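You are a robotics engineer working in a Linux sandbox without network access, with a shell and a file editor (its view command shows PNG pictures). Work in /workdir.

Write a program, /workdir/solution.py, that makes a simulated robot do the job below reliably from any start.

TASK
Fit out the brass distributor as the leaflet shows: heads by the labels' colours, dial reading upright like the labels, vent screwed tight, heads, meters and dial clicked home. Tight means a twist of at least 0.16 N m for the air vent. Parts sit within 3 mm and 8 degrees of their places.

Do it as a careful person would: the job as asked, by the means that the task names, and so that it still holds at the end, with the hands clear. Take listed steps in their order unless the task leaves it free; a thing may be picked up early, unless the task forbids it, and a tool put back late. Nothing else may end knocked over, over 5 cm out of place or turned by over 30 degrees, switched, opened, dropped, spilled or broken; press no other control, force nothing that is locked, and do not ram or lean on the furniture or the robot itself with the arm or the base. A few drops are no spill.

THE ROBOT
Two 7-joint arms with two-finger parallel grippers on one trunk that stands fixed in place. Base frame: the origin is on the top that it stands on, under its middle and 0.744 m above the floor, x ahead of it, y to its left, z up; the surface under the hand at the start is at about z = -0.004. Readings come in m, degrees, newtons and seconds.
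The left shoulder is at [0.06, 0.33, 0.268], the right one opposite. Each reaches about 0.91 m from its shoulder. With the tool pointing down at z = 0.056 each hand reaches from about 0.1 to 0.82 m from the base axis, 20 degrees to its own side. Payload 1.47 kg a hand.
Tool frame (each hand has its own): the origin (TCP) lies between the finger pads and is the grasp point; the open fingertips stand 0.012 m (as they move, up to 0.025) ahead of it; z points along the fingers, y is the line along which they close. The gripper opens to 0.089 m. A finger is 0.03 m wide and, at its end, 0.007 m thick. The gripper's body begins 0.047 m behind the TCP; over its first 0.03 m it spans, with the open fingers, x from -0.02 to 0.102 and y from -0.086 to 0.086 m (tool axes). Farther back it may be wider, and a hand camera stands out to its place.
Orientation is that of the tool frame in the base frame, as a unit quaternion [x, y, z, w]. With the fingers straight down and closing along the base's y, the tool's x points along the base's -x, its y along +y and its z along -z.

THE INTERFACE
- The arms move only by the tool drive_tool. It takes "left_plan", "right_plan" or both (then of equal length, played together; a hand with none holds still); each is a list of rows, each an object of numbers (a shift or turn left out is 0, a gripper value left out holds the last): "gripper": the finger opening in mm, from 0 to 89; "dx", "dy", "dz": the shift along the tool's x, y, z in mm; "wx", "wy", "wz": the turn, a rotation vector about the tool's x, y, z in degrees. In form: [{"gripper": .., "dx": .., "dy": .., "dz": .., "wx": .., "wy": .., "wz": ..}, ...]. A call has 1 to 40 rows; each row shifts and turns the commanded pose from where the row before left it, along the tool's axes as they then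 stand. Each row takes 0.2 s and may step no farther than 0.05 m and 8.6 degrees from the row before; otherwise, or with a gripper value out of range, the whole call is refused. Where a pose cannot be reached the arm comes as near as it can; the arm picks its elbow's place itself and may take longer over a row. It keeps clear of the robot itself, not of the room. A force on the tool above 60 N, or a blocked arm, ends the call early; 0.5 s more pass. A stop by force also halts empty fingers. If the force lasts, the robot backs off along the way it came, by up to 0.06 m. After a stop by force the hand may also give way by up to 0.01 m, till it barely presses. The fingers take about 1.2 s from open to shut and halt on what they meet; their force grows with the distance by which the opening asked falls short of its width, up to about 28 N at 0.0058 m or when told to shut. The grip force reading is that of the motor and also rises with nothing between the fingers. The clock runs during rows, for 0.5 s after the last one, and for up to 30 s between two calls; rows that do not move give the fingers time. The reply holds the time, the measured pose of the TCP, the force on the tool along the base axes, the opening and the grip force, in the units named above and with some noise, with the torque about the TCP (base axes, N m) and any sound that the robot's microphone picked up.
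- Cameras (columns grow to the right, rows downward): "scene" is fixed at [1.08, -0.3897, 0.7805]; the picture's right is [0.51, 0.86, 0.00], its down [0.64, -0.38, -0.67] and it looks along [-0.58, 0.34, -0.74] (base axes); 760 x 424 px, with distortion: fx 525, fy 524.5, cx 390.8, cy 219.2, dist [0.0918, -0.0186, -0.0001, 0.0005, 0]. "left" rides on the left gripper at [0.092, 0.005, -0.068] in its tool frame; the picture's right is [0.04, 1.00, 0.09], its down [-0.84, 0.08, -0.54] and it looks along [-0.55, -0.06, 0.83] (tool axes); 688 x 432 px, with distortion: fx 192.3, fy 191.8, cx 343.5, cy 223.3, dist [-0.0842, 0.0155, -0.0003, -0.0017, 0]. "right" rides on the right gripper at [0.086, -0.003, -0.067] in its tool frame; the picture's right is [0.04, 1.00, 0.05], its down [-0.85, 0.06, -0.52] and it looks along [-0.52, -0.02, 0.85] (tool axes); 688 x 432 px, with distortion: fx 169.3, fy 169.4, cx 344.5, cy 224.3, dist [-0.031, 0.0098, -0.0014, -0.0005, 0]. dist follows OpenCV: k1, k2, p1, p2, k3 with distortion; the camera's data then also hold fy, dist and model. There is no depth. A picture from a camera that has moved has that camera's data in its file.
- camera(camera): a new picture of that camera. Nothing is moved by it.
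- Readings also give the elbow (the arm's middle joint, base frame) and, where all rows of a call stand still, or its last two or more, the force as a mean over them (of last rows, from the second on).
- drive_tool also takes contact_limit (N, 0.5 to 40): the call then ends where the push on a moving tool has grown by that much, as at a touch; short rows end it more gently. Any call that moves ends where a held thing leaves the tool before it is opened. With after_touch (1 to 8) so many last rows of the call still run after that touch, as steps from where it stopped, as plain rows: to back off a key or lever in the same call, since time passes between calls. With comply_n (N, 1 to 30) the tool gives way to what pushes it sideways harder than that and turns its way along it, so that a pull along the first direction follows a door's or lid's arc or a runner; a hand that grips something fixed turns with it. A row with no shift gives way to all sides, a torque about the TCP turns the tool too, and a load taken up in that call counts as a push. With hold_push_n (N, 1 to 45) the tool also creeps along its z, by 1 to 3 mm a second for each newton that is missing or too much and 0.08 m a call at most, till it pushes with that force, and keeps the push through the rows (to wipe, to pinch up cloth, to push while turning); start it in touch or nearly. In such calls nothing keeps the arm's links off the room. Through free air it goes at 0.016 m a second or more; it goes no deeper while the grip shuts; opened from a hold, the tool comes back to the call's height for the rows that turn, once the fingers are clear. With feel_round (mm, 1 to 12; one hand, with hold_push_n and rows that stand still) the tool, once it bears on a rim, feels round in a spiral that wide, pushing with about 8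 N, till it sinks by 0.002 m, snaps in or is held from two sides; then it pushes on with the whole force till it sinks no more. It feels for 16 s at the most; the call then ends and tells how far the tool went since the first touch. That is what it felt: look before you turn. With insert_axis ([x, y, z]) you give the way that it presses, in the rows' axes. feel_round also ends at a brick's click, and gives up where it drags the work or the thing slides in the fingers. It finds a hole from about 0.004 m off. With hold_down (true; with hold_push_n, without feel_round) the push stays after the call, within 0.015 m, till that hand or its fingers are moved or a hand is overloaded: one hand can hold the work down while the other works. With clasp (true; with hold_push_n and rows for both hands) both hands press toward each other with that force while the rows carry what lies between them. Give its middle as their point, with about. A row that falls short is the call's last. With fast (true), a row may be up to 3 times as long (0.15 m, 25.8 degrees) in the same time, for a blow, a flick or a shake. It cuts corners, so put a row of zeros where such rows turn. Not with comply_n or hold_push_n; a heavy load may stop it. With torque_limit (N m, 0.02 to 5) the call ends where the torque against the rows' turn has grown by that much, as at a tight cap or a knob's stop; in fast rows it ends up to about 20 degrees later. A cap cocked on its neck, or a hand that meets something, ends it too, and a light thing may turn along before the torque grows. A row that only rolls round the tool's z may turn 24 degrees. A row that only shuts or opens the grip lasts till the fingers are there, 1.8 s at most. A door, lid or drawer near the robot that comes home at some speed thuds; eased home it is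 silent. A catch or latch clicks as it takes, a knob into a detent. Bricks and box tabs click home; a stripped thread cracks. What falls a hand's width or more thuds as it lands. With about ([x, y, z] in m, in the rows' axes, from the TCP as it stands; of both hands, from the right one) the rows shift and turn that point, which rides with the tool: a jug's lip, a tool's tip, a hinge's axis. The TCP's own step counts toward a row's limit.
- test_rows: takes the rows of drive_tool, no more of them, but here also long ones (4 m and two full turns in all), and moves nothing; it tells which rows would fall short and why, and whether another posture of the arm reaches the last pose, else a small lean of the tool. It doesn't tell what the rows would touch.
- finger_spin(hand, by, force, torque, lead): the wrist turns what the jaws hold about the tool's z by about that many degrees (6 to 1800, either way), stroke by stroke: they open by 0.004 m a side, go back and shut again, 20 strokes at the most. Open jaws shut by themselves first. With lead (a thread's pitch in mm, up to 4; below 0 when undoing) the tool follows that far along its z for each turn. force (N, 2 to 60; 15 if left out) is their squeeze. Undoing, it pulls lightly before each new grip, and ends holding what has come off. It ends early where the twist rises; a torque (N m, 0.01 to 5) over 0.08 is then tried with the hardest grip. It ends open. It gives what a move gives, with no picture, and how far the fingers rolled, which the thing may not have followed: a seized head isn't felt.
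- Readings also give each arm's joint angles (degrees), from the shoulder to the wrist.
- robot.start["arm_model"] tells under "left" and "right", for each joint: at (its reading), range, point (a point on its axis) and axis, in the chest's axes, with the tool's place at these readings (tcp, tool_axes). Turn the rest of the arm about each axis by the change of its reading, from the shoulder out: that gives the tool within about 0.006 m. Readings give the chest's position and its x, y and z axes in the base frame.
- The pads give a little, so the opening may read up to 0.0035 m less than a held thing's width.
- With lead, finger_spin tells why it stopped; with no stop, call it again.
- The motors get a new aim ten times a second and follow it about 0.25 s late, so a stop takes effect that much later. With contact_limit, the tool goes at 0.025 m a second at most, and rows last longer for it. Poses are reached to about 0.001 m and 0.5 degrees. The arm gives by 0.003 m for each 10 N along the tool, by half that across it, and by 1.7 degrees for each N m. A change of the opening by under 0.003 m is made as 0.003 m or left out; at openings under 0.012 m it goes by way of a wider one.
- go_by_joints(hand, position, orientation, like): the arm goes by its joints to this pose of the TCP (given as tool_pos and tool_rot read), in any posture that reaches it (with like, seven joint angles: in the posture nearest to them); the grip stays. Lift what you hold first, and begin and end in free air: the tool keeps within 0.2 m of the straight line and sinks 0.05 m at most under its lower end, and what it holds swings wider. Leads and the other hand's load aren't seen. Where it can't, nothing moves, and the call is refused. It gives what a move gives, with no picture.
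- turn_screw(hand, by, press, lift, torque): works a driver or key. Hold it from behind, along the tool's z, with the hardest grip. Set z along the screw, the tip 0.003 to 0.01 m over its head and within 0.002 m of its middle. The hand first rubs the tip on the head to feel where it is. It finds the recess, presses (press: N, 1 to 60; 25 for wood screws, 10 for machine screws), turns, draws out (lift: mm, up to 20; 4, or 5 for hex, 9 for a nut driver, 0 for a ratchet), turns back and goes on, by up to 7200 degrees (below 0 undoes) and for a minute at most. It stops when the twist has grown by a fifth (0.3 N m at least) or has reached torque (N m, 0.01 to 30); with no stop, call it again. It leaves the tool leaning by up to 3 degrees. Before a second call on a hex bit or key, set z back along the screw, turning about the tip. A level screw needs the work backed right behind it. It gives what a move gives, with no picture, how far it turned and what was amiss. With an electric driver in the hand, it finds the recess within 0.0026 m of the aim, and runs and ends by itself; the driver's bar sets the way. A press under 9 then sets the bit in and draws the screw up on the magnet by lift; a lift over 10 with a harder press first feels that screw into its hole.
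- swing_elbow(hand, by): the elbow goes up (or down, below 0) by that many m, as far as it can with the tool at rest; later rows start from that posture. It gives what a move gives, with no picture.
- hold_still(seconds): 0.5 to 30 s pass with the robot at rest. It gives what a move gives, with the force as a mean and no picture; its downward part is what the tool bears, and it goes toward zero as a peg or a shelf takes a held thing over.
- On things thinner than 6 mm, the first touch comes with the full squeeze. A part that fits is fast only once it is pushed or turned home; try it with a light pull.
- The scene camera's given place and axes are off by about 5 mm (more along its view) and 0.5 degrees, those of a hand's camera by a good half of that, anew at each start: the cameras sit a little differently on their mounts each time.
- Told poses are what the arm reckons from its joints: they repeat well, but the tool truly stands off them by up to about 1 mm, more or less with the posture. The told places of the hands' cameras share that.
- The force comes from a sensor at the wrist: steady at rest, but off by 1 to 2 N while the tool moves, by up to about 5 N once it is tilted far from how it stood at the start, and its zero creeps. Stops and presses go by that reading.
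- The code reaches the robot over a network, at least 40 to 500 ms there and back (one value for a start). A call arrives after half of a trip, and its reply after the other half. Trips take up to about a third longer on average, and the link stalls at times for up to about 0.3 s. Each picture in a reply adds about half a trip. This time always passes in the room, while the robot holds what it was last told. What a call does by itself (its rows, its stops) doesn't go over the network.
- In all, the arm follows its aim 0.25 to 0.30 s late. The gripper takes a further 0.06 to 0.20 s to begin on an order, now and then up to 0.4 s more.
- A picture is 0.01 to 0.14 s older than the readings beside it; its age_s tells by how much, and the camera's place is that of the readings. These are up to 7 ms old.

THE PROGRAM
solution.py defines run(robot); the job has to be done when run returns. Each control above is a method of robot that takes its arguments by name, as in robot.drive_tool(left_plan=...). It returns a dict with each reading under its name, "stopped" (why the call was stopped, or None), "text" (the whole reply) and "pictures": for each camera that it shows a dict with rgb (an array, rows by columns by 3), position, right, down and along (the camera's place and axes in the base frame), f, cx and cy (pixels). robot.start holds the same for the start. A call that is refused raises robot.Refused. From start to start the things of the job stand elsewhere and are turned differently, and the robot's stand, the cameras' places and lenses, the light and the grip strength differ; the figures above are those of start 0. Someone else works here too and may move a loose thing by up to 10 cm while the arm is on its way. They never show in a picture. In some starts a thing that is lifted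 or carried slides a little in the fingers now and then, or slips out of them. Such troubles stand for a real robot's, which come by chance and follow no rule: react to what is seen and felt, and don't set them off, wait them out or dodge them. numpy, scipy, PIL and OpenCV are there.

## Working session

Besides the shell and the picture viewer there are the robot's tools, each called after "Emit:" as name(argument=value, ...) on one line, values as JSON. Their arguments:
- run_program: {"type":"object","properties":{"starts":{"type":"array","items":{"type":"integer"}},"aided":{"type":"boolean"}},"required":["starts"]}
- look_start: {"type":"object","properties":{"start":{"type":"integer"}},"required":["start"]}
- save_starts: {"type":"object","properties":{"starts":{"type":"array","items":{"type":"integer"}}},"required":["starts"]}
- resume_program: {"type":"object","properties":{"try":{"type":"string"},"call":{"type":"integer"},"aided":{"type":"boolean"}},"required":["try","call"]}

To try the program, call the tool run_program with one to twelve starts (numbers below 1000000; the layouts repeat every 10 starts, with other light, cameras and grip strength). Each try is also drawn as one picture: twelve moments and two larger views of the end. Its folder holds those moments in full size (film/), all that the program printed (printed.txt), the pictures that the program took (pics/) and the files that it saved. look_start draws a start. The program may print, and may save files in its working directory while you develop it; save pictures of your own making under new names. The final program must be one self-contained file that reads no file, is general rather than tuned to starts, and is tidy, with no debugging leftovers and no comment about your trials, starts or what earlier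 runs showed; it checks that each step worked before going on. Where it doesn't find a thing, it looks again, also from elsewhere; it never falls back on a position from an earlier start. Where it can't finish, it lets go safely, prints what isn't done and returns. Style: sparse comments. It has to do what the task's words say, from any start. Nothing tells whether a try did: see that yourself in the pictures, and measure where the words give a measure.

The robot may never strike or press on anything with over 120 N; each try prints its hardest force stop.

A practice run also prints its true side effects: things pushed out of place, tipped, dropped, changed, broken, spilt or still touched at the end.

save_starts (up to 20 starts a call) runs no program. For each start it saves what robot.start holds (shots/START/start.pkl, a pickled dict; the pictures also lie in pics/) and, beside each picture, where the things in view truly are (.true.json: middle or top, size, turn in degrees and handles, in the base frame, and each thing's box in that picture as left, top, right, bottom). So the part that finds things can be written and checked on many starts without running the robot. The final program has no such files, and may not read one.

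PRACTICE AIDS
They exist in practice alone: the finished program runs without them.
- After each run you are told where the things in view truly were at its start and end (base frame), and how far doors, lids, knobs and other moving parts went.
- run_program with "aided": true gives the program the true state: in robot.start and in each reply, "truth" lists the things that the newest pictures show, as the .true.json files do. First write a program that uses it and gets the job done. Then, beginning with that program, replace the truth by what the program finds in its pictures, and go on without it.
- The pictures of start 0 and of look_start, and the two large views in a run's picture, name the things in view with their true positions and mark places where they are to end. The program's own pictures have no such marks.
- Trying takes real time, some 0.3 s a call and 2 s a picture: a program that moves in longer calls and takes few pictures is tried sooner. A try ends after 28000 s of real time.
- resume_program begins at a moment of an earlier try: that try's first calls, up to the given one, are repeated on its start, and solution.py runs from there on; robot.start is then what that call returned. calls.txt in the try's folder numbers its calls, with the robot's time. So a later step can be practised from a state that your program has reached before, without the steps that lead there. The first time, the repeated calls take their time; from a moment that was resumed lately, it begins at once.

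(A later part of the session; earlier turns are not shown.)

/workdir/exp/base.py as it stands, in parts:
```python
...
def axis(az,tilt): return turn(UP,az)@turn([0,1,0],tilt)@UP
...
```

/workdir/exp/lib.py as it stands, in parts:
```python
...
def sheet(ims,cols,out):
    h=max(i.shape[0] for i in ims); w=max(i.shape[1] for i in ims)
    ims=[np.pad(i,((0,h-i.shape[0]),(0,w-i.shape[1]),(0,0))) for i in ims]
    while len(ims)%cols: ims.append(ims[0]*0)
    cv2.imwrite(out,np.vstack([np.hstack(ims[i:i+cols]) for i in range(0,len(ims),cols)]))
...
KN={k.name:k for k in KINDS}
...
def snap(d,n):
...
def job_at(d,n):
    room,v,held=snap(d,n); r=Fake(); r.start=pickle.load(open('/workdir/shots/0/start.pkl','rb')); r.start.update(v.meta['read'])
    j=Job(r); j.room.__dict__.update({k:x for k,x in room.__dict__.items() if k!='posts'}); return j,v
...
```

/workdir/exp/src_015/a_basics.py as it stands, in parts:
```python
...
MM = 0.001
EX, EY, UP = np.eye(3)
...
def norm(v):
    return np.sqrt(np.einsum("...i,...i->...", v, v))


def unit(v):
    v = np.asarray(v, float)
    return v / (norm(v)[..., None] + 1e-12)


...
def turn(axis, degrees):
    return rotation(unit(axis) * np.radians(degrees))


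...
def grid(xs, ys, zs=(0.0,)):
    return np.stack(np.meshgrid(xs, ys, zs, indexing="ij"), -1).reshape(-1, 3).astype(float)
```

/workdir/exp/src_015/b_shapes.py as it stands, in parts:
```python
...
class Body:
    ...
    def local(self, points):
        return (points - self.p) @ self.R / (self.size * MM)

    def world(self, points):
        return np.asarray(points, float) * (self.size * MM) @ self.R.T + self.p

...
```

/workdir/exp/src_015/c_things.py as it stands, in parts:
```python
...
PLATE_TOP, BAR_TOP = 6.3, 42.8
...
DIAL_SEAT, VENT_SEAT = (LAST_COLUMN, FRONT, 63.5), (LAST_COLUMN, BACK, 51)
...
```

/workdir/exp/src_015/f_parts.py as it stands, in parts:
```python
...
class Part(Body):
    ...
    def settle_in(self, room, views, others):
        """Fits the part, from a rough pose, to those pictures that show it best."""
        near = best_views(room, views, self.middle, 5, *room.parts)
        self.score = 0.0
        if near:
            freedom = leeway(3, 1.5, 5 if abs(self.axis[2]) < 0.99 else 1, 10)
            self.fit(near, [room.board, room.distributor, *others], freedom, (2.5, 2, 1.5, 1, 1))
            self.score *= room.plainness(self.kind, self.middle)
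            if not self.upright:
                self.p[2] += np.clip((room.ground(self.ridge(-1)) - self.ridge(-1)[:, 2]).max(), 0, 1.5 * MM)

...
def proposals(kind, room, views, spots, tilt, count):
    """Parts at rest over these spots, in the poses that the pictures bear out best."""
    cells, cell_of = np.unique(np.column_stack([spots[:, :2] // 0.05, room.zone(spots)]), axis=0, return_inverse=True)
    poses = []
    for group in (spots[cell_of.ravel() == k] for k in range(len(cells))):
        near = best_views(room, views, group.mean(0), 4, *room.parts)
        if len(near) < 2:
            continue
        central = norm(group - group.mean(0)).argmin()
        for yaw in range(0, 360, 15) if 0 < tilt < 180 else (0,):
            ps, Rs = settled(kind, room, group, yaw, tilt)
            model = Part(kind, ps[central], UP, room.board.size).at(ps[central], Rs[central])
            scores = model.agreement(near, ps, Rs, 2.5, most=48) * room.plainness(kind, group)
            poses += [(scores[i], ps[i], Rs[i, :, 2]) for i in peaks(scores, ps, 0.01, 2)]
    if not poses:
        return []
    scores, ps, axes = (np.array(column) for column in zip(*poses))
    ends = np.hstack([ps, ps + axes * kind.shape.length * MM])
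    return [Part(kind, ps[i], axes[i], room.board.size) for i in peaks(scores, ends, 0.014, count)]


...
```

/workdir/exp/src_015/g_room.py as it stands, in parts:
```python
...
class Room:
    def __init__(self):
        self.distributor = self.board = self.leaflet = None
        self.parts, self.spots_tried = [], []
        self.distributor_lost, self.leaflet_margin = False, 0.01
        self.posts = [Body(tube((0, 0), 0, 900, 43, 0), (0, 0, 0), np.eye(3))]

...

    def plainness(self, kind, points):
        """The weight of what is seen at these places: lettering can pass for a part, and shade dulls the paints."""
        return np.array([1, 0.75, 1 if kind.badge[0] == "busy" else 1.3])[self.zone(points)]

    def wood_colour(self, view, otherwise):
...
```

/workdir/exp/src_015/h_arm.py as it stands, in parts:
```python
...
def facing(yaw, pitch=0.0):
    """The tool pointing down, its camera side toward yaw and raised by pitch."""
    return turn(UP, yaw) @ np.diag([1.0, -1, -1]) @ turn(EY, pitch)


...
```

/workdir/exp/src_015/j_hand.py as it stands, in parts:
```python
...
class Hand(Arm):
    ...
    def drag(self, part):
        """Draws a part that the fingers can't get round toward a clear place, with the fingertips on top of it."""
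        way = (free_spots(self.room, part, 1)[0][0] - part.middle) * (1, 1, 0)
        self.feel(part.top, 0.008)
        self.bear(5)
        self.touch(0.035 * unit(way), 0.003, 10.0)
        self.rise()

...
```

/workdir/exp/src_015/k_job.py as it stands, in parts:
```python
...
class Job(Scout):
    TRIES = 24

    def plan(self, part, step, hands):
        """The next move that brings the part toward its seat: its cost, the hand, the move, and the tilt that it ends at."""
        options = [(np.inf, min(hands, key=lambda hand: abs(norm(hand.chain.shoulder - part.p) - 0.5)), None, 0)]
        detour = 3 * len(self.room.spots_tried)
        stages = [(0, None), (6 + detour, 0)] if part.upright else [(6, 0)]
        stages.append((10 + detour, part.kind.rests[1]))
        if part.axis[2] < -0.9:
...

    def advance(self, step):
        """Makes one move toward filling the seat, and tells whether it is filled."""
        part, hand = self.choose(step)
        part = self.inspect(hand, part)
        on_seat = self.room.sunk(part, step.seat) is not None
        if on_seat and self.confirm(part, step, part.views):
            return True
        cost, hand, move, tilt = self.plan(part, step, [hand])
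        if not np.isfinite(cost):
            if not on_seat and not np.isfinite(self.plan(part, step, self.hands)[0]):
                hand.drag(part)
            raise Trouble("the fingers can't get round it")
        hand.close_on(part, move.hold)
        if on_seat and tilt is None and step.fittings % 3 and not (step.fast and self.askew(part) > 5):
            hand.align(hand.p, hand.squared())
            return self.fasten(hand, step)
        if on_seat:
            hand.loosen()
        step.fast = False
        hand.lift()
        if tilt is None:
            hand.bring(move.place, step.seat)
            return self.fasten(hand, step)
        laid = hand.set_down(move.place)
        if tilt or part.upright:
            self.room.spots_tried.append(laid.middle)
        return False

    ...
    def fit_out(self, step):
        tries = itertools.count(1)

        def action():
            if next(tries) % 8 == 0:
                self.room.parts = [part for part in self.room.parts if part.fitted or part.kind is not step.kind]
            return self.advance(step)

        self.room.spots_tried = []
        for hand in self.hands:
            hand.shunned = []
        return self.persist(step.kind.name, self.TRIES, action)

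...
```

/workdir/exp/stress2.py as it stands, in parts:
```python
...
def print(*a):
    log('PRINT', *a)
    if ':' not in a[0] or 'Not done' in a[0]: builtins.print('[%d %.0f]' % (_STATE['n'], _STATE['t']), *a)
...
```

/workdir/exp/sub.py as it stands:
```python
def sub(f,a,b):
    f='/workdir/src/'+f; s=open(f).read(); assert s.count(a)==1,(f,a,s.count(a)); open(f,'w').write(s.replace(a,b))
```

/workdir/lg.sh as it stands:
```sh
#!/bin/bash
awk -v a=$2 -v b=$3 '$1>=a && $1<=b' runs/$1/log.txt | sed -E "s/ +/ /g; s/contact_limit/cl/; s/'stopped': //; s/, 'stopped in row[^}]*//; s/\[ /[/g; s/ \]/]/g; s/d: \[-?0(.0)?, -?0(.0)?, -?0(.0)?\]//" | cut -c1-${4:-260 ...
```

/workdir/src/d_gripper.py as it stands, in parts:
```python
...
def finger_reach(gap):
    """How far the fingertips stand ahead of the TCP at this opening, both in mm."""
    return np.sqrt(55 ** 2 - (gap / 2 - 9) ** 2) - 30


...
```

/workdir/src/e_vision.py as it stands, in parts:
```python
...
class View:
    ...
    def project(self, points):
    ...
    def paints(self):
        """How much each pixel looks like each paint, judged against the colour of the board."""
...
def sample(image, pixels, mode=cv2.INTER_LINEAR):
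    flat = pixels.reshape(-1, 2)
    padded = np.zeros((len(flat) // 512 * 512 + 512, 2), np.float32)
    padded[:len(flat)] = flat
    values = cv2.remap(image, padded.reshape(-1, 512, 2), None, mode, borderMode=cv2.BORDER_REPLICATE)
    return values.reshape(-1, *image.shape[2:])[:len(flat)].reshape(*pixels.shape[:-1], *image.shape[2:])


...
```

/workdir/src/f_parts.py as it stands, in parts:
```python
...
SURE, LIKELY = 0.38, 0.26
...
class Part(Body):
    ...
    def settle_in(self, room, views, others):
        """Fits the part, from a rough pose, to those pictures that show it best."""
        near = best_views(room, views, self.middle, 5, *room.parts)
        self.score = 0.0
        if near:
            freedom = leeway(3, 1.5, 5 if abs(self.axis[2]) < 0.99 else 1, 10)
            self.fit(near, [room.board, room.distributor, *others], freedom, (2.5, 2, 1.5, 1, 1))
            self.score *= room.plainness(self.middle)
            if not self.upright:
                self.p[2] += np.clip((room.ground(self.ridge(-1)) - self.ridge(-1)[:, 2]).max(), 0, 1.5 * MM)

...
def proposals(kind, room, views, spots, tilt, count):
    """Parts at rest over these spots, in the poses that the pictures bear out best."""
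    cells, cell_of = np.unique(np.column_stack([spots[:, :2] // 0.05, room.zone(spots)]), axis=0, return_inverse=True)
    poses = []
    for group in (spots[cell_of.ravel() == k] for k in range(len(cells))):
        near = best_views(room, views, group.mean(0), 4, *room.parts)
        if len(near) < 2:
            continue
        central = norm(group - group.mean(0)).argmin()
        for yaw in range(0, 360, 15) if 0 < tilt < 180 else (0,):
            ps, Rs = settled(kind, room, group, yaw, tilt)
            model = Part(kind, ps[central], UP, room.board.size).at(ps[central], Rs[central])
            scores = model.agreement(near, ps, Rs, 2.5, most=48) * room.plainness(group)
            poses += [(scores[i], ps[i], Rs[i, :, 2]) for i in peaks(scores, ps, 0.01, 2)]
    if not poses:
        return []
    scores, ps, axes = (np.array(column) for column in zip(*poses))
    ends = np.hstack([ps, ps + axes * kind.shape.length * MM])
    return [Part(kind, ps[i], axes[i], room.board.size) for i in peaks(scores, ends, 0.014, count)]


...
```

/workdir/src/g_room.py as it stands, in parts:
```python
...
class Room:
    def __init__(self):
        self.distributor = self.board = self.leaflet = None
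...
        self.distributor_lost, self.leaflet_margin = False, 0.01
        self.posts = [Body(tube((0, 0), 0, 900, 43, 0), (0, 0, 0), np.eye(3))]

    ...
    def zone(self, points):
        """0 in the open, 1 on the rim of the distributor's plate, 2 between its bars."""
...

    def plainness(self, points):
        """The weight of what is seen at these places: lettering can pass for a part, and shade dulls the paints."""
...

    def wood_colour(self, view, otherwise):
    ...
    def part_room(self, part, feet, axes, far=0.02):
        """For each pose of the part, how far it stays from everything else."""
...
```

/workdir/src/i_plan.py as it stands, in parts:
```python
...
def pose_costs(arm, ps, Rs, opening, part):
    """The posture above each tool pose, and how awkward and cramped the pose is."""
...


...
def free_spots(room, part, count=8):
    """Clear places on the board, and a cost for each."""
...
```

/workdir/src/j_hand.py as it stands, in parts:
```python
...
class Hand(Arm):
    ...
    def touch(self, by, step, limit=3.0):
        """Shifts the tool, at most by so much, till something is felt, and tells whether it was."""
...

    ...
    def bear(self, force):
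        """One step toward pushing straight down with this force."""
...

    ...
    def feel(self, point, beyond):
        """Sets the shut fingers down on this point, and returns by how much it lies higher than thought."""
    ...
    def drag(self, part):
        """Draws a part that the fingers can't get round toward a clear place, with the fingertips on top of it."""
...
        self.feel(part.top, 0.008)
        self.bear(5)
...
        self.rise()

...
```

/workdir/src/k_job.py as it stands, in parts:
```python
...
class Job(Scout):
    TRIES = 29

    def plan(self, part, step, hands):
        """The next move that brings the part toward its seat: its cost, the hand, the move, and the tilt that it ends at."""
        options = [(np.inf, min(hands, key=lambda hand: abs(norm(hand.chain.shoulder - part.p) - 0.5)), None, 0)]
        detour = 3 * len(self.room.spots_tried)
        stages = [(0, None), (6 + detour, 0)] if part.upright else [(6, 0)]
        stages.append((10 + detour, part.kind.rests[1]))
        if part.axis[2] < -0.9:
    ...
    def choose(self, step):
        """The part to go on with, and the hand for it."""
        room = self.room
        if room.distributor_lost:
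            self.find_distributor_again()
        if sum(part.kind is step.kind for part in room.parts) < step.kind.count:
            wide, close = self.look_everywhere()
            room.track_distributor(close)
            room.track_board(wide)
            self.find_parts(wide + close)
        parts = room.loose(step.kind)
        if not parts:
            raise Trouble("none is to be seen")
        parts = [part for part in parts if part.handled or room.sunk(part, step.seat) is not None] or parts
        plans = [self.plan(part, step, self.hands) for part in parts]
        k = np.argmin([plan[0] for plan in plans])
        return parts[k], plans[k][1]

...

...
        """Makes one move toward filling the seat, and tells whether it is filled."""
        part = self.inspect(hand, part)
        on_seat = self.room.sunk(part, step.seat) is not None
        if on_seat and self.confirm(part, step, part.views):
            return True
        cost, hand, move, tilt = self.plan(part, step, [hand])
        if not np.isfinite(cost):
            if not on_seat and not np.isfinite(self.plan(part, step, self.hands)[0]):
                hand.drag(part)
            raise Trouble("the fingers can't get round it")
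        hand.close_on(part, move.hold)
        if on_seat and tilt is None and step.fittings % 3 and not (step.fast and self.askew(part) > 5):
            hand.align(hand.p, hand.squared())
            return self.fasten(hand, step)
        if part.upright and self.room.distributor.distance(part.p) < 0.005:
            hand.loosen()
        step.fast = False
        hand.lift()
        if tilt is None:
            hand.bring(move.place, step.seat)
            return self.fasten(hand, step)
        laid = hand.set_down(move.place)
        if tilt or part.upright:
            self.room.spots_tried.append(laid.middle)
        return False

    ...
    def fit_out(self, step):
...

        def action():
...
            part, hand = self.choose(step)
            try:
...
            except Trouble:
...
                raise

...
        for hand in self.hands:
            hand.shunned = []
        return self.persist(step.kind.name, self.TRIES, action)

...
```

```bash
cd /workdir && export OMP_NUM_THREADS=1 OPENBLAS_NUM_THREADS=1; python3 - <<'E'
import sys; sys.path.insert(0,'exp')
from sub import sub
sub('g_room.py','''    def plainness(self, kind, points):
        """The weight of what is seen at these places: lettering can pass for a part, and shade dulls the paints."""
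        return np.array([1, 0.75, 1 if kind.badge[0] == "busy" else 1.3])[self.zone(points)]
''','''    def plainness(self, points):
        """The weight of what is seen at these places: lettering can pass for a part, and shade dulls the paints."""
        doubts = sum(norm((points - place)[..., :2]) < 0.02 for place in self.doubted)
        return np.array([1, 0.75, 1.3])[self.zone(points)] * 0.8 ** doubts
''')
sub('g_room.py','''self.parts, self.spots_tried = [], []''','''self.parts, self.spots_tried, self.doubted = [], [], []''')
sub('f_parts.py','''room.plainness(self.kind, self.middle)''','''room.plainness(self.middle)''')
sub('f_parts.py','''room.plainness(kind, group)''','''room.plainness(group)''')
sub('k_job.py','''    def advance(self, step):
        """Makes one move toward filling the seat, and tells whether it is filled."""
        part, hand = self.choose(step)
''','''    def advance(self, step, part, hand):
        """Makes one move toward filling the seat, and tells whether it is filled."""
''')
sub('k_job.py','''        tries = itertools.count(1)

        def action():
            if next(tries) % 8 == 0:
                self.room.parts = [part for part in self.room.parts if part.fitted or part.kind is not step.kind]
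            return self.advance(step)

        self.room.spots_tried = []
''','''        room, tries = self.room, itertools.count(1)

        def action():
            if next(tries) % 10 == 0:
                room.parts, room.doubted = [part for part in room.parts if part.fitted or part.kind is not step.kind], []
            part, hand = self.choose(step)
            try:
                return self.advance(step, part, hand)
            except Trouble:
                if part.score < 1.1 * SURE and not hand.held:
                    room.doubted.append(part.middle)
                raise

        room.spots_tried, room.doubted = [], []
''')
sub('k_job.py','TRIES = 24','TRIES = 29')
sub('j_hand.py','''        way = (free_spots(self.room, part, 1)[0][0] - part.middle) * (1, 1, 0)
        self.feel(part.top, 0.008)
        self.bear(5)
        self.touch(0.035 * unit(way), 0.003, 10.0)
''','''        ways = np.array([turn(UP, yaw) @ self.room.distributor.R[:, 0] for yaw in range(0, 360, 15)]) * 0.028
        blocked = self.room.part_room(part, part.p + ways / 2 + UP * 0.003, part.axis[None]) < -MM
        costs = norm(part.middle + ways - free_spots(self.room, part, 1)[0]) + blocked
        self.feel(part.top, 0.008)
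        self.bear(5)
        self.touch(ways[costs.argmin()], 0.003, 10.0)
''')
E
cat > exp/t29.py <<'E'
exec(open('/workdir/exp/lib.py').read())
for d,n,k,p,a in sum((pickle.load(open('v/bad%d.pkl'%i,'rb')) for i in (1,2)),[]):
    j,v=job_at(d,n); room=j.room; room.leaflet_margin=0.001; D=room.distributor; part=Part(KN[k],p,a,D.size); room.parts.append(part)
    Rs = np.array([facing(yaw) for yaw in range(0, 360, 15)]); P = part.top + UP * finger_reach(0) * MM
    ways = np.array([turn(UP, yaw) @ room.distributor.R[:, 0] for yaw in range(0, 360, 15)]) * 0.028
    blocked = room.part_room(part, part.p + ways / 2 + UP * 0.003, part.axis[None]) < -MM
    costs = norm(part.middle + ways - free_spots(room, part, 1)[0]) + blocked
    print(k,D.local(part.middle).round(),[round(pose_costs(h, np.tile(P + UP * 0.003, (len(Rs), 1)), Rs, 0, None)[1].min(),1) for h in j.hands],(ways[costs.argmin()]@D.R*1000).round(),costs.min()>1)
E
python3 exp/t29.py; ./lg.sh 016_start62 600 610 200;  ./lg.sh 016_start64 762 770 200
```

```text
green valve head [-80.  10.  24.] [np.float64(0.3), np.float64(0.1)] [27. -7. -0.] False
flow meter [-69.  -2.  16.] [np.float64(inf), np.float64(inf)] [-28.   0.  -0.] False
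flow meter [-31.   7.  16.] [np.float64(0.2), np.float64(0.2)] [ 20. -20.  -0.] False
blue valve head [-111.    5.   24.] [np.float64(1.1), np.float64(0.9)] [28. -0. -0.] False
temperature dial [-65.   7.  26.] [np.float64(0.0), np.float64(0.0)] [28. -0. -0.] False
green valve head [-54.   8.  24.] [np.float64(0.0), np.float64(0.0)] [-28.   0.  -0.] False
flow meter [45. 14. 16.] [np.float64(0.5), np.float64(0.5)] [-27.   7.  -0.] False
temperature dial [-11.   5.  26.] [np.float64(0.0), np.float64(0.0)] [  7. -27.  -0.] True
blue valve head [-45.   8.  24.] [np.float64(0.0), np.float64(0.0)] [-28.   0.  -0.] False
blue valve head [-15.   8.  24.] [np.float64(0.0), np.float64(0.0)] [27.  7.  0.] False
flow meter [76.  8. 16.] [np.float64(0.4), np.float64(0.4)] [-27.  -7.  -0.] False
temperature dial [-75.   5.  26.] [np.float64(0.5), np.float64(0.4)] [28. -0. -0.] False
valve insert [-53.  19.  16.] [np.float64(inf), np.float64(inf)] [28.  0. -0.] False
flow meter [11. 14. 16.] [np.float64(0.0), np.float64(0.0)] [ 20. -20.  -0.] False
flow meter [69. 15. 16.] [np.float64(inf), np.float64(inf)] [-27.   7.  -0.] False
flow meter [58.  5. 17.] [np.float64(0.1), np.float64(0.1)] [-24. -14.  -1.] False
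temperature dial [-81.  25.  22.] [np.float64(inf), np.float64(inf)] [  7. -27.  -0.] True
temperature dial [14.  3. 20.] [np.float64(0.6), np.float64(0.6)] [ -7. -27.  -0.] True
flow meter [34. 11. 17.] [np.float64(0.0), np.float64(0.0)] [-24. -14.  -1.] False
temperature dial [107.   3.  21.] [np.float64(0.0), np.float64(0.0)] [-28.  -0.  -1.] False
temperature dial [76.  4. 21.] [np.float64(0.0), np.float64(0.0)] [  0. -28.  -1.] True
flow meter [70.  2. 16.] [np.float64(0.9), np.float64(0.9)] [-27.  -7.  -0.] False
temperature dial [-68.  13.  26.] [np.float64(0.2), np.float64(0.2)] [-27.  -7.  -0.] True
blue valve head [ 2.  7. 24.] [np.float64(0.0), np.float64(0.0)] [-28.   0.  -0.] False
temperature dial [-113.   21.   19.] [np.float64(0.4), np.float64(0.4)] [-27.   7.  -0.] True
temperature dial [33. 13. 26.] [np.float64(1.1), np.float64(1.1)] [-7. 27.  0.] True
blue valve head [16.  9. 24.] [np.float64(0.0), np.float64(0.0)] [28. -0. -0.] False
temperature dial [21.  7. 26.] [np.float64(0.4), np.float64(0.4)] [-28.   0.  -0.] False
temperature dial [67.  5. 19.] [np.float64(0.0), np.float64(0.0)] [-27.   7.   0.] False
temperature dial [-46.  13.  26.] [np.float64(0.8), np.float64(0.8)] [ 0. 28. -0.] True
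temperature dial [11.  6. 26.] [np.float64(0.0), np.float64(0.0)] [28.  0.  0.] False
flow meter [-22.  11.  16.] [np.float64(0.8), np.float64(0.8)] [ 24. -14.  -0.] False
temperature dial [-8. 13. 26.] [np.float64(0.1), np.float64(0.0)] [ 0. 28.  0.] True
temperature dial [50. 14. 26.] [np.float64(0.3), np.float64(0.3)] [-27.   7.  -0.] True
temperature dial [48.  7. 19.] [np.float64(0.0), np.float64(0.0)] [-28.   0.  -0.] False
blue valve head [-21.   6.  24.] [np.float64(0.3), np.float64(0.3)] [-28.   0.  -0.] False
 600 1301.7 go r {q: [46, 51, -2, 60, -20, 65, -96], dq: 1} [605.9 122.8 133.7] F [0.3, -0.6, -0.3] gap 80.0 
 601 1302.6 go r {q: [46, 52, -2, 60, -20, 63, -96], dq: 2} [605.8 123.3 114.] F [0.3, -0.7, -0.3] gap 80.0 
 602 1303.5 dt r {} [605.6 123.2 113.5] F [0.5, -0.6, -0.5] gap 80.0 
 603 1303.5 cam right
 604 1304.7 go r {q: [46, 51, -2, 59, -20, 66, -96], dq: 0} [605.5 123. 133.] F [0.3, -0.2, -0.5] gap 80.0 
 605 1309.3 go r {q: [37, 53, 4, 56, 18, 69, 92], dq: 0} [562.6 165.9 133.6] F [0.0, -0.3, -0.7] gap 80.0 
 606 1310.2 go r {q: [37, 54, 4, 58, 18, 66, 92], dq: 0} [562. 166.7 113.6] F [0.3, -0.4, -0.4] gap 80.0 
 607 1311.1 dt r {} [561.9 166.5 113.5] F [0.2, -0.5, -0.4] gap 80.0 
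 608 1311.1 cam right
 608 1311.1 INSPECT red valve head 0.74 [628.77 187.89 20.64] ERR [-0.2 0.9 0.6] tilt 77/76
 608 1311.1 DRAG red valve head [628.77 187.89 20.64] [-0.85 0.52 -0.] [-0.97 -0.01 0.23]
 608 1311.1 PRINT red valve head: the fingertips can't be brought there
 609 1315.3 go r {q: [40, 57, 1, 54, 7, 50, 157], dq: 0} [631.6 192.5 123.6] F [0.1, -0.3, -0.2] gap 80.0 
 610 1316.2 dt r {} [631.4 192.5 123.8] F [-0.1, -0.5, -0.1] gap 80.0 
 762 1695.1 dt r {, g: 80} [465.1 -6.1 159.5] F [-0.9, -0.5, -0.4] gap 80.5 
 763 1695.1 cam right
 763 1695.1 TRACK None [459.21 -49.66 7.97] 130.01 DERR [-0.8 0.3 1.8] 0.0
 763 1695.1 ONSEAT True valve insert 0.61 [-0.38 0.02 -19.65] 0 ERR [-0.5 0.6 0.4] tilt 0/1
 763 1695.1 CONFIRM True valve insert True
 764 1697.8 go r {q: [33, 40, 4, 83, 18, 47, 114], dq: 0} [581.4 109.2 118.4] F [-0.5, -0.3, -0.5] gap 80.5 
 765 1698.7 dt r {} [581.5 108.7 118.9] F [-0.5, -0.2, -0.2] gap 80.5 
 766 1698.7 cam right
 767 1701.3 go r {q: [37, 54, 2, 53, -1, 73, 38], dq: 1} [608.2 95.5 121.8] F [-0.7, -0.4, -0.3] gap 80.5 
 768 1702.2 dt r {} [608.2 95.7 122.3] F [-0.7, -0.3, -0.2] gap 80.5 
 769 1702.2 cam right
 769 1702.2 INSPECT red valve head 0.69 [647.8 95.2 26.97] ERR [-0.2 0.2 1.] tilt 90/90
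 769 1702.2 DRAG red valve head [647.8 95.2 26.97] [-0.77 0.64 -0.] [-0.87 0.5 0.01]
 769 1702.2 PRINT red valve head: the fingertips can't be brought there
 770 1705.4 go r {q: [36, 51, 1, 59, 0, 70, 6], dq: 0} [612.9 75.3 121.9] F [-0.7, -0.3, -0.1] gap 80.5 
```

```bash
cd /workdir && export OMP_NUM_THREADS=1 OPENBLAS_NUM_THREADS=1; python3 - <<'E'
import sys; sys.path.insert(0,'exp')
from sub import sub
sub('k_job.py','''        if not parts:
            raise''','''        if not parts:
            room.doubted = []
            raise''')
E
./mk.sh exp/dbg.py && cp -r src exp/src_018 && timeout 400 python3 exp/dry.py 1 0 2>&1 | tail -5
```

```text
0 1 ok  Vlll Mrrr Mrrr Mrrr Ir Ir Ir Hrl Hlll Hlll Dl hops 169 t 53 links 6 [14. 23. 15.] {}
```

Emit:
run_program(starts=[100,101,102,103,104,105,106,107])

```text
start 100: the program ran to its end; ended at 1250 s after 756 calls; force stops 0; side effects: none; picture: runs/018_start100/film.png
truly, at the start (base frame, m): brass distributor middle [0.496, -0.067, 0.036], turned -81.0 degrees; valve insert middle [0.643, -0.298, 0.022], turned -136.0 degrees; valve insert middle [0.666, -0.381, 0.022], turned 61.0 degrees; valve insert middle [0.559, -0.318, 0.022], turned 129.0 degrees; red valve head middle [0.6, 0.101, 0.022], turned -46.0 degrees; flow meter middle [0.517, -0.27, 0.014], turned -24.0 degrees; green valve head middle [0.486, 0.173, 0.022], turned -158.0 degrees; flow meter middle [0.448, -0.355, 0.014], turned -174.0 degrees; blue valve head middle [0.602, 0.223, 0.018], turned 42.0 degrees; flow meter middle [0.464, -0.404, 0.014], turned 44.0 degrees; air vent middle [0.393, 0.103, 0.019], turned 30.0 degrees; temperature dial middle [0.381, 0.248, 0.02], turned -167.0 degrees; distributor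 leaflet middle [0.214, -0.027, 0.129], turned 106.0 degrees; distributor parts board middle [0.51, -0.076, 0.011], turned 98.0 degrees
truly, at the end (base frame, m): brass distributor middle [0.497, -0.067, 0.036], turned -81.0 degrees; red valve head middle [0.451, 0.02, 0.071], turned 69.0 degrees; flow meter middle [0.53, 0.033, 0.078], turned 29.0 degrees; green valve head middle [0.461, -0.04, 0.071], turned -108.0 degrees; flow meter middle [0.54, -0.028, 0.078], turned 49.0 degrees; blue valve head middle [0.47, -0.1, 0.071], turned 43.0 degrees; flow meter middle [0.549, -0.088, 0.078], turned 72.0 degrees; air vent middle [0.559, -0.153, 0.073], turned -42.0 degrees; temperature dial middle [0.48, -0.165, 0.066], turned -81.0 degrees
[70 137] air vent: the arm stopped short: stopped (left hand): the held thing left the tool; the commanded pose is now the measured one
[79 147] air vent: the air vent is no longer where it was
[756 1250] The distributor is fitted out.

start 101: the program ran to its end; ended at 1413 s after 747 calls; force stops 0; side effects: none; picture: runs/018_start101/film.png
truly, at the start (base frame, m): brass distributor middle [0.505, 0.083, 0.04], turned 88.0 degrees; valve insert middle [0.502, -0.228, 0.025], turned 15.0 degrees; valve insert middle [0.567, -0.204, 0.025], turned 126.0 degrees; valve insert middle [0.635, -0.183, 0.016], turned 3.0 degrees; red valve head middle [0.608, 0.304, 0.025], turned -134.0 degrees; flow meter middle [0.462, -0.095, 0.017], turned -27.0 degrees; green valve head middle [0.697, 0.399, 0.022], turned 24.0 degrees; flow meter middle [0.408, -0.131, 0.017], turned 59.0 degrees; blue valve head middle [0.524, 0.544, 0.016], turned -51.0 degrees; flow meter middle [0.453, -0.269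, 0.017], turned 145.0 degrees; air vent middle [0.426, 0.28, 0.022], turned 33.0 degrees; temperature dial middle [0.46, 0.43, 0.023], turned 74.0 degrees; distributor parts board middle [0.503, 0.079, 0.013], turned 88.0 degrees; distributor leaflet middle [0.196, 0.017, 0.13], turned 89.0 degrees
truly, at the end (base frame, m): brass distributor middle [0.505, 0.083, 0.04], turned 88.0 degrees; red valve head middle [0.534, -0.017, 0.076], turned -63.0 degrees; flow meter middle [0.453, 0.051, 0.084], turned 91.0 degrees; green valve head middle [0.537, 0.048, 0.076], turned 116.0 degrees; flow meter middle [0.45, -0.014, 0.084], turned -51.0 degrees; blue valve head middle [0.539, 0.112, 0.076], turned 138.0 degrees; flow meter middle [0.455, 0.115, 0.084], turned 109.0 degrees; air vent middle [0.458, 0.185, 0.079], turned -16.0 degrees; temperature dial middle [0.542, 0.181, 0.071], turned 88.0 degrees
[413 843] valve insert: the fingers did not get hold of the valve insert
[420 851] valve insert: the valve insert is no longer where it was
[747 1413] The distributor is fitted out.

start 102: the simulator could not run this start; take another

start 103: the program ran to its end; ended at 1262 s after 747 calls; force stops 0; side effects: none; picture: runs/018_start103/film.png
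truly, at the start (base frame, m): brass distributor middle [0.503, -0.034, 0.033], turned -171.0 degrees; valve insert middle [0.62, -0.252, 0.0], turned -94.0 degrees; valve insert middle [0.422, -0.331, 0.018], turned 70.0 degrees; valve insert middle [0.425, -0.404, 0.009], turned -180.0 degrees; red valve head middle [0.642, 0.179, 0.018], turned 154.0 degrees; flow meter middle [0.436, -0.176, 0.01], turned -148.0 degrees; green valve head middle [0.578, 0.227, 0.018], turned 39.0 degrees; flow meter middle [0.387, -0.186, 0.009], turned -51.0 degrees; blue valve head middle [0.753, 0.241, 0.009], turned -71.0 degrees; flow meter middle [0.38, -0.268, 0.009], turned -133.0 degrees; air vent middle [0.497, 0.177, 0.015], turned 23.0 degrees; temperature dial middle [0.513, 0.351, 0.016], turned 82.0 degrees; distributor parts board middle [0.501, 0.001, 0.006], turned 81.0 degrees; distributor leaflet middle [0.195, 0.045, 0.123], turned 84.0 degrees
truly, at the end (base frame, m): brass distributor middle [0.505, -0.034, 0.033], turned -171.0 degrees; red valve head middle [0.596, 0.013, 0.069], turned -169.0 degrees; flow meter middle [0.483, -0.089, 0.077], turned 126.0 degrees; green valve head middle [0.533, 0.003, 0.069], turned -128.0 degrees; flow meter middle [0.609, -0.069, 0.076], turned 63.0 degrees; blue valve head middle [0.47, -0.007, 0.069], turned 68.0 degrees; flow meter middle [0.546, -0.079, 0.076], turned -24.0 degrees; air vent middle [0.415, -0.1, 0.071], turned -6.0 degrees; temperature dial middle [0.402, -0.018, 0.063], turned -168.0 degrees
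[446 811] valve insert: the valve insert is no longer where it was
[452 817] valve insert: the valve insert is no longer where it was
[747 1262] The distributor is fitted out.

start 104: the simulator could not run this start; take another

start 105: the program ran to its end; ended at 1246 s after 694 calls; force stops 0; side effects: none; picture: runs/018_start105/film.png
truly, at the start (base frame, m): brass distributor middle [0.517, -0.116, 0.031], turned 176.0 degrees; valve insert middle [0.661, -0.314, 0.017], turned -156.0 degrees; valve insert middle [0.589, -0.413, 0.017], turned 61.0 degrees; valve insert middle [0.665, -0.482, 0.008], turned 59.0 degrees; red valve head middle [0.505, 0.081, 0.017], turned -74.0 degrees; flow meter middle [0.493, -0.266, 0.008], turned 92.0 degrees; green valve head middle [0.523, 0.211, 0.017], turned 22.0 degrees; flow meter middle [0.456, -0.312, 0.008], turned 49.0 degrees; blue valve head middle [0.615, 0.253, 0.013], turned 3.0 degrees; flow meter middle [0.547, -0.454, 0.008], turned -64.0 degrees; air vent middle [0.408, 0.103, 0.014], turned 54.0 degrees; temperature dial middle [0.378, 0.221, 0.015], turned -38.0 degrees; distributor parts board middle [0.516, -0.096, 0.005], turned 100.0 degrees; distributor leaflet middle [0.222, -0.162, 0.123], turned 103.0 degrees
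truly, at the end (base frame, m): brass distributor middle [0.517, -0.116, 0.031], turned 177.0 degrees; red valve head middle [0.613, -0.09, 0.066], turned -111.0 degrees; flow meter middle [0.547, -0.167, 0.073], turned -11.0 degrees; green valve head middle [0.552, -0.086, 0.067], turned -60.0 degrees; flow meter middle [0.485, -0.164, 0.073], turned 9.0 degrees; blue valve head middle [0.49, -0.083, 0.066], turned -57.0 degrees; flow meter middle [0.609, -0.171, 0.074], turned 111.0 degrees; air vent middle [0.419, -0.16, 0.068], turned 92.0 degrees; temperature dial middle [0.424, -0.079, 0.061], turned 176.0 degrees
[694 1246] The distributor is fitted out.

start 106: the program ran to its end; ended at 1134 s after 635 calls; force stops 0; side effects: none; picture: runs/018_start106/film.png
truly, at the start (base frame, m): brass distributor middle [0.487, 0.04, 0.032], turned -167.0 degrees; valve insert middle [0.591, -0.311, 0.002], turned -3.0 degrees; valve insert middle [0.591, -0.226, 0.019], turned -100.0 degrees; valve insert middle [0.633, -0.206, 0.019], turned 90.0 degrees; red valve head middle [0.519, 0.191, 0.019], turned 66.0 degrees; flow meter middle [0.466, -0.101, 0.032], turned 89.0 degrees; green valve head middle [0.535, 0.301, 0.019], turned 145.0 degrees; flow meter middle [0.455, -0.134, 0.011], turned -28.0 degrees; blue valve head middle [0.586, 0.418, 0.024], turned 89.0 degrees; flow meter middle [0.427, -0.204, 0.011], turned -133.0 degrees; air vent middle [0.417, 0.212, 0.016], turned 126.0 degrees; temperature dial middle [0.47, 0.288, 0.017], turned -128.0 degrees; distributor parts board middle [0.522, 0.087, 0.007], turned 89.0 degrees; distributor leaflet middle [0.184, -0.015, 0.125], turned 91.0 degrees
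truly, at the end (base frame, m): brass distributor middle [0.486, 0.038, 0.032], turned -167.0 degrees; red valve head middle [0.57, 0.091, 0.068], turned 29.0 degrees; flow meter middle [0.588, 0.013, 0.076], turned 87.0 degrees; green valve head middle [0.51, 0.077, 0.067], turned 55.0 degrees; flow meter middle [0.469, -0.016, 0.074], turned -110.0 degrees; blue valve head middle [0.45, 0.063, 0.066], turned 119.0 degrees; flow meter middle [0.529, -0.001, 0.075], turned -91.0 degrees; air vent middle [0.404, -0.031, 0.067], turned 80.0 degrees; temperature dial middle [0.386, 0.047, 0.06], turned -163.0 degrees
[635 1134] The distributor is fitted out.

start 107: the program ran to its end; ended at 1167 s after 653 calls; force stops 0; side effects: none; picture: runs/018_start107/film.png
truly, at the start (base frame, m): brass distributor middle [0.473, 0.046, 0.033], turned -179.0 degrees; valve insert middle [0.67, -0.287, 0.02], turned -36.0 degrees; valve insert middle [0.624, -0.235, 0.02], turned -135.0 degrees; valve insert middle [0.632, -0.149, 0.02], turned 176.0 degrees; red valve head middle [0.526, 0.191, 0.02], turned -105.0 degrees; flow meter middle [0.431, -0.124, 0.011], turned 10.0 degrees; green valve head middle [0.495, 0.331, 0.02], turned -172.0 degrees; flow meter middle [0.454, -0.213, 0.011], turned 11.0 degrees; blue valve head middle [0.497, 0.458, 0.019], turned 121.0 degrees; flow meter middle [0.477, -0.277, 0.011], turned 42.0 degrees; air vent middle [0.378, 0.256, 0.016], turned -147.0 degrees; temperature dial middle [0.369, 0.334, 0.018], turned 175.0 degrees; distributor leaflet middle [0.17, -0.027, 0.125], turned 105.0 degrees; distributor parts board middle [0.498, 0.071, 0.007], turned 99.0 degrees
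truly, at the end (base frame, m): brass distributor middle [0.473, 0.045, 0.033], turned -179.0 degrees; red valve head middle [0.571, 0.08, 0.071], turned -179.0 degrees; flow meter middle [0.572, -0.004, 0.079], turned 72.0 degrees; green valve head middle [0.506, 0.079, 0.07], turned 82.0 degrees; flow meter middle [0.507, -0.005, 0.078], turned -64.0 degrees; blue valve head middle [0.441, 0.078, 0.069], turned 124.0 degrees; flow meter middle [0.443, -0.006, 0.077], turned -129.0 degrees; air vent middle [0.373, -0.007, 0.07], turned -62.0 degrees; temperature dial middle [0.372, 0.077, 0.063], turned -180.0 degrees
[277 605] flow meter: the hand stopped on its way up: stopped in row 5 (right hand): the held thing left the tool; the commanded pose is now the measured one
[286 615] flow meter: the flow meter is no longer where it was
[653 1167] The distributor is fitted out.
```

```bash
cd /workdir && export OMP_NUM_THREADS=1 OPENBLAS_NUM_THREADS=1; for d in runs/018_* runs/013_* runs/015_start6[027] runs/012_*; do echo $d $(grep -E "ONSEAT.*dial" $d/log.txt | sed -E 's/.*dial//; s/ERR \[.*\]//; s/ +/ /g' | tr '\n' '|'); done; grep -c leant runs/018_*/log.txt; ./lg.sh 018_start106 603 635 170; python3 - <<'E'
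exec(open('/workdir/exp/lib.py').read())
ims=[]
for d in ('018_start100','018_start106'):
    room,v,_=snap(d,9999); D=room.distributor
    xs,ys=np.arange(-140,140,0.4),np.arange(80,-90,-0.4); P=grid(xs,ys,(PLATE_TOP,))
    P[norm(P[:,:2]-DIAL_SEAT[:2])<22,2]=DIAL_SEAT[2]-18.3+32
    ims.append(np.clip(sample(v.rgb,v.project(D.world(P)),cv2.INTER_CUBIC),0,255).astype('u1').reshape(len(xs),len(ys),3).transpose(1,0,2)[...,::-1])
    ims.append(cv2.imread(v.meta['file']))
sheet(ims,2,'v/a.png')
E
```

```text
runs/018_start100 0.69 [ 0.14 0.25 -17.77] 0.79 |
runs/018_start101 0.44 [ 0.15 0.28 -17.24] 0.13 | 0.51 [ 0.26 0.09 -18.18] 4.64 | 0.57 [ 0.04 0.33 -18.12] 2.09 | 0.54 [ 0.11 0.35 -18.74] 1.83 |
runs/018_start103 0.67 [ -0.08 0.14 -17.7 ] 0.41 | 0.69 [ 0.06 0.13 -18.73] 1.95 |
runs/018_start105 0.59 [ -0.25 -0.36 -18.12] 0.63 | 0.65 [ -0.23 -0.09 -18.67] 0.57 |
runs/018_start106 0.61 [ -0.02 -0.23 -19.08] 4.12 |
runs/018_start107 0.52 [ 0.31 -0.14 -18.3 ] 0.62 | 0.53 [ 0.38 -0.34 -18.55] 1.71 |
runs/013_start1 0.66 [ -0.1 0.06 -18.14] 1.41 tilt 0/0 yaw 0| 0.65 [ -0.01 0.01 -19. ] 1.5 tilt 0/0 yaw 0|
runs/013_start35 0.55 [ -0.11 -0.06 -18.19] 0.08 tilt 0/0 yaw -1| 0.6 [ -0.15 0.2 -19.03] 0.23 tilt 0/0 yaw -1|
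runs/013_start38 0.58 [ 0.3 -0.38 -18.35] 0.18 tilt 0/0 yaw 0| 0.55 [ 0.1 -0.3 -19.18] 0.07 tilt 0/0 yaw 1|
runs/013_start5 0.6 [ 0.05 -0.3 -18.45] 0.55 tilt 0/0 yaw 1|
runs/013_start52 0.78 [ 0.14 -0.25 -17.5 ] 1.67 tilt 1/1 yaw 1| 0.75 [ 0.08 -0.1 -18.21] 1.68 tilt 1/1 yaw 1|
runs/013_start59 0.76 [ 0.27 0.03 -17.71] 3.78 tilt 0/0 yaw 1| 0.63 [ -0.25 -0.01 -18.25] 0.22 tilt 0/0 yaw 1| 0.54 [ 0.38 -0.39 -18.64] 1.39 tilt 0/0 yaw 1| 0.6 [ 0.27 -0.26 -19.82] 0.94 tilt 0/0 yaw 1|
runs/015_start60 0.66 [ 0.28 0.09 -18.25] 0.08 tilt 0/0 yaw -0| 0.66 [ 0.37 0.42 -18.71] 0.96 tilt 0/0 yaw 1|
runs/015_start62 0.63 [ 0.19 0.26 -18.1 ] 0.64 tilt 1/1 yaw 1| 0.59 [ 0.14 0.28 -19.08] 1.38 tilt 1/1 yaw 2|
runs/015_start67 0.55 [ 0.27 -0.21 -19.03] 0.21 tilt 1/1 yaw -0|
runs/012_start1
runs/012_start33
runs/012_start38
runs/012_start44 0.53 [ 0.04 -0.26 -19.12] 0.26 tilt 0/0 yaw 1|
runs/012_start47 0.52 [ 0.44 -0.33 -17.83] 0.87 tilt 1/1 yaw -1| 0.63 [ 0.24 -0.11 -18.56] 2.65 tilt 1/1 yaw -0|
runs/012_start5
runs/012_start6 0.58 [ 0.03 -0.39 -19.08] 1.28 tilt 1/1 yaw -0| 0.59 [ -0.12 -0.24 -19.66] 2.36 tilt 1/1 yaw -1|
runs/018_start100/log.txt:0
runs/018_start101/log.txt:0
runs/018_start103/log.txt:0
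runs/018_start105/log.txt:0
runs/018_start106/log.txt:1
runs/018_start107/log.txt:0
 603 1085.2 dt l {d: [0.8, -0.2, -0.1]} [449.9 62.9 80.9] F [2.8, -1.5, 2.6] gap 35.2 
 603 1085.2 SECURE blue valve head [-0.37 0.09 -18.73] snap
 604 1086.8 dt l {, g: 45} [449.9 62.9 80.8] F [0.2, 0.4, -0.3] gap 45.1 
 605 1088.7 dt l {d: [1.2, -0.8, -60.0]} [448. 64.8 137.9] F [0.1, 0.5, -0.1] gap 45.1 
 605 1088.7 LETGO blue valve head snap
 606 1090.3 dt l {, g: 80} [447.8 64.8 137.6] F [0.1, 0.4, -0.3] gap 80.0 
 607 1090.3 cam left
 607 1090.3 TRACK None [485.92 38.86 0.82] -166.62 
 607 1090.3 ONSEAT True blue valve head 0.76 [0.02 -0.41 -18.13] 0 
 607 1090.3 CONFIRM True blue valve head True
 608 1092.3 go l {q: [20, 7, -3, 128, -5, 65, -10], dq: 2} [423.9 237. 110.] F [0.0, 0.4, -0.3] gap 80.0 
 609 1093.2 dt l {} [423.8 236.5 110.] F [0.1, 0.3, -0.3] gap 80.0 
 610 1093.2 cam left
 611 1094.5 go l {q: [5, 11, 0, 120, 2, 69, 4], dq: 0} [464.3 287.8 120.9] F [0.2, 0.3, -0.4] gap 80.0 
 612 1095.4 dt l {} [464.5 287.7 120.9] F [-0.1, 0.3, -0.4] gap 80.0 
 613 1095.4 cam left
 613 1095.4 INSPECT temperature dial 0.58 [469.29 287.92 17.33] 
 614 1098.0 go l {q: [2, 3, 3, 142, 3, 33, -42], dq: 2} [469.2 288.2 78.3] F [0.2, 0.4, 0.0] gap 80.0 
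 615 1098.8 dt l {} [468.2 288.5 78.1] F [0.2, 0.5, -0.3] gap 80.0 
 616 1098.8 cam left
 616 1098.8 APPROACH cost 1.68 w 39.39 lean 0 moved [-0.06 -0.04 -0.02] 0.59 
 617 1100.8 dt l {, g: 53} [468.2 288.5 78.] F [0.1, 0.4, -0.3] gap 53.1 
 618 1103.2 dt l {cl: 3.0, d: [-1.4, -0.5, 35.3]} [469. 288.9 42.4] F [0.1, 0.3, -0.2] gap 53.1 
 619 1104.7 dt l {cl: 3.0, d: [-0.3, 0.5, 4.8]} [468.3 289.3 37.7] F [0.1, 0.4, -0.2] gap 53.1 
 620 1107.3 dt l {, g: 0} [468.4 289.2 37.9] F [0.1, 0.3, -0.1] gap 39.2 
 621 1109.0 dt l {d: [2.2, 0.2, -50.0]} [468.8 289.5 87.8] F [-0.1, 0.4, -1.0] gap 39.2 
 622 1111.5 go l {q: [20, -2, 21, 133, 0, 48, -42], dq: 20} [385.7 48.1 147.8] F [0.1, 0.3, -0.8] gap 38.7 
 623 1112.7 go l {q: [20, 1, 21, 135, -1, 44, -42], dq: 20} [385.9 47.9 124.] F [0.0, 0.3, -0.8] gap 38.7 
 624 1113.5 dt l {} [385.9 48. 123.7] F [0.1, 0.3, -0.7] gap 38.7 
 625 1113.5 cam left
 625 1113.5 HELD temperature dial 
 625 1113.5 TRACK None [486.13 38.59 0.81] -166.59 
 626 1116.4 dt l {cl: 3.0, d: [0.0, 1.1, 18.4]} [384.8 47.3 105.] F [0.1, 0.4, -0.7] gap 38.7 
 627 1118.5 dt l {cl: 3.0, d: [-0.6, 0.1, 29.0]} [385.3 47.9 99.5] F [0.1, 0.9, -0.9] gap 38.7 {'stopped in row 8 (left hand): TOUCH'}
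 627 1118.5 BRING temperature dial [-0.22 0.07 -0.76] 
 628 1122.9 dt l {cl: 6.0, d: [-0.0, 0.3, 21.7]} [385.6 48.8 83.6] F [0.7, 3.8, 0.7] gap 38.7 {'stopped in row 19 (left hand): TOUCH', 'heard': 'snap'}
 628 1122.9 ENGAGE temperature dial [-0.4 -0.62 -16.5] snap
 628 1122.9 SECURE temperature dial [-0.4 -0.62 -16.5] snap
 629 1124.1 dt l {, g: 48} [385.3 47.7 83.7] F [0.1, 0.5, -0.3] gap 48.8 
 630 1126.1 dt l {d: [-0.1, -1.2, -60.0]} [385.2 47.4 143.7] F [0.2, 0.4, -0.5] gap 48.8 
 630 1126.1 LETGO temperature dial snap
 631 1127.8 dt l {, g: 80} [385.2 47.4 143.6] F [0.1, 0.4, -0.3] gap 79.5 
 632 1127.8 cam left
 632 1127.8 TRACK None [486.2 38.63 0.81] -166.56 
 632 1127.8 ONSEAT True temperature dial 0.61 [-0.02 -0.23 -19.08] 4.12 
 632 1127.8 CONFIRM True temperature dial True
 633 1130.0 go l {q: [19, -13, -17, 131, -10, 57, -6], dq: 1} [482.2 338.4 231.6] F [0.2, 0.5, -0.2] gap 79.5 
 634 1132.4 go l {q: [18, -23, -56, 128, -18, 68, 29], dq: 1} [354.7 603.2 236.1] F [0.0, 0.3, -0.3] gap 79.5 
 635 1134.1 dt l {} [352.7 604.1 236.3] F [0.1, 0.3, -0.3] gap 79.5 
 635 1134.1 PRINT The distributor is fitted out.
 635 1134.1 END cpu 175.93 real 1228.19 MB 448
```

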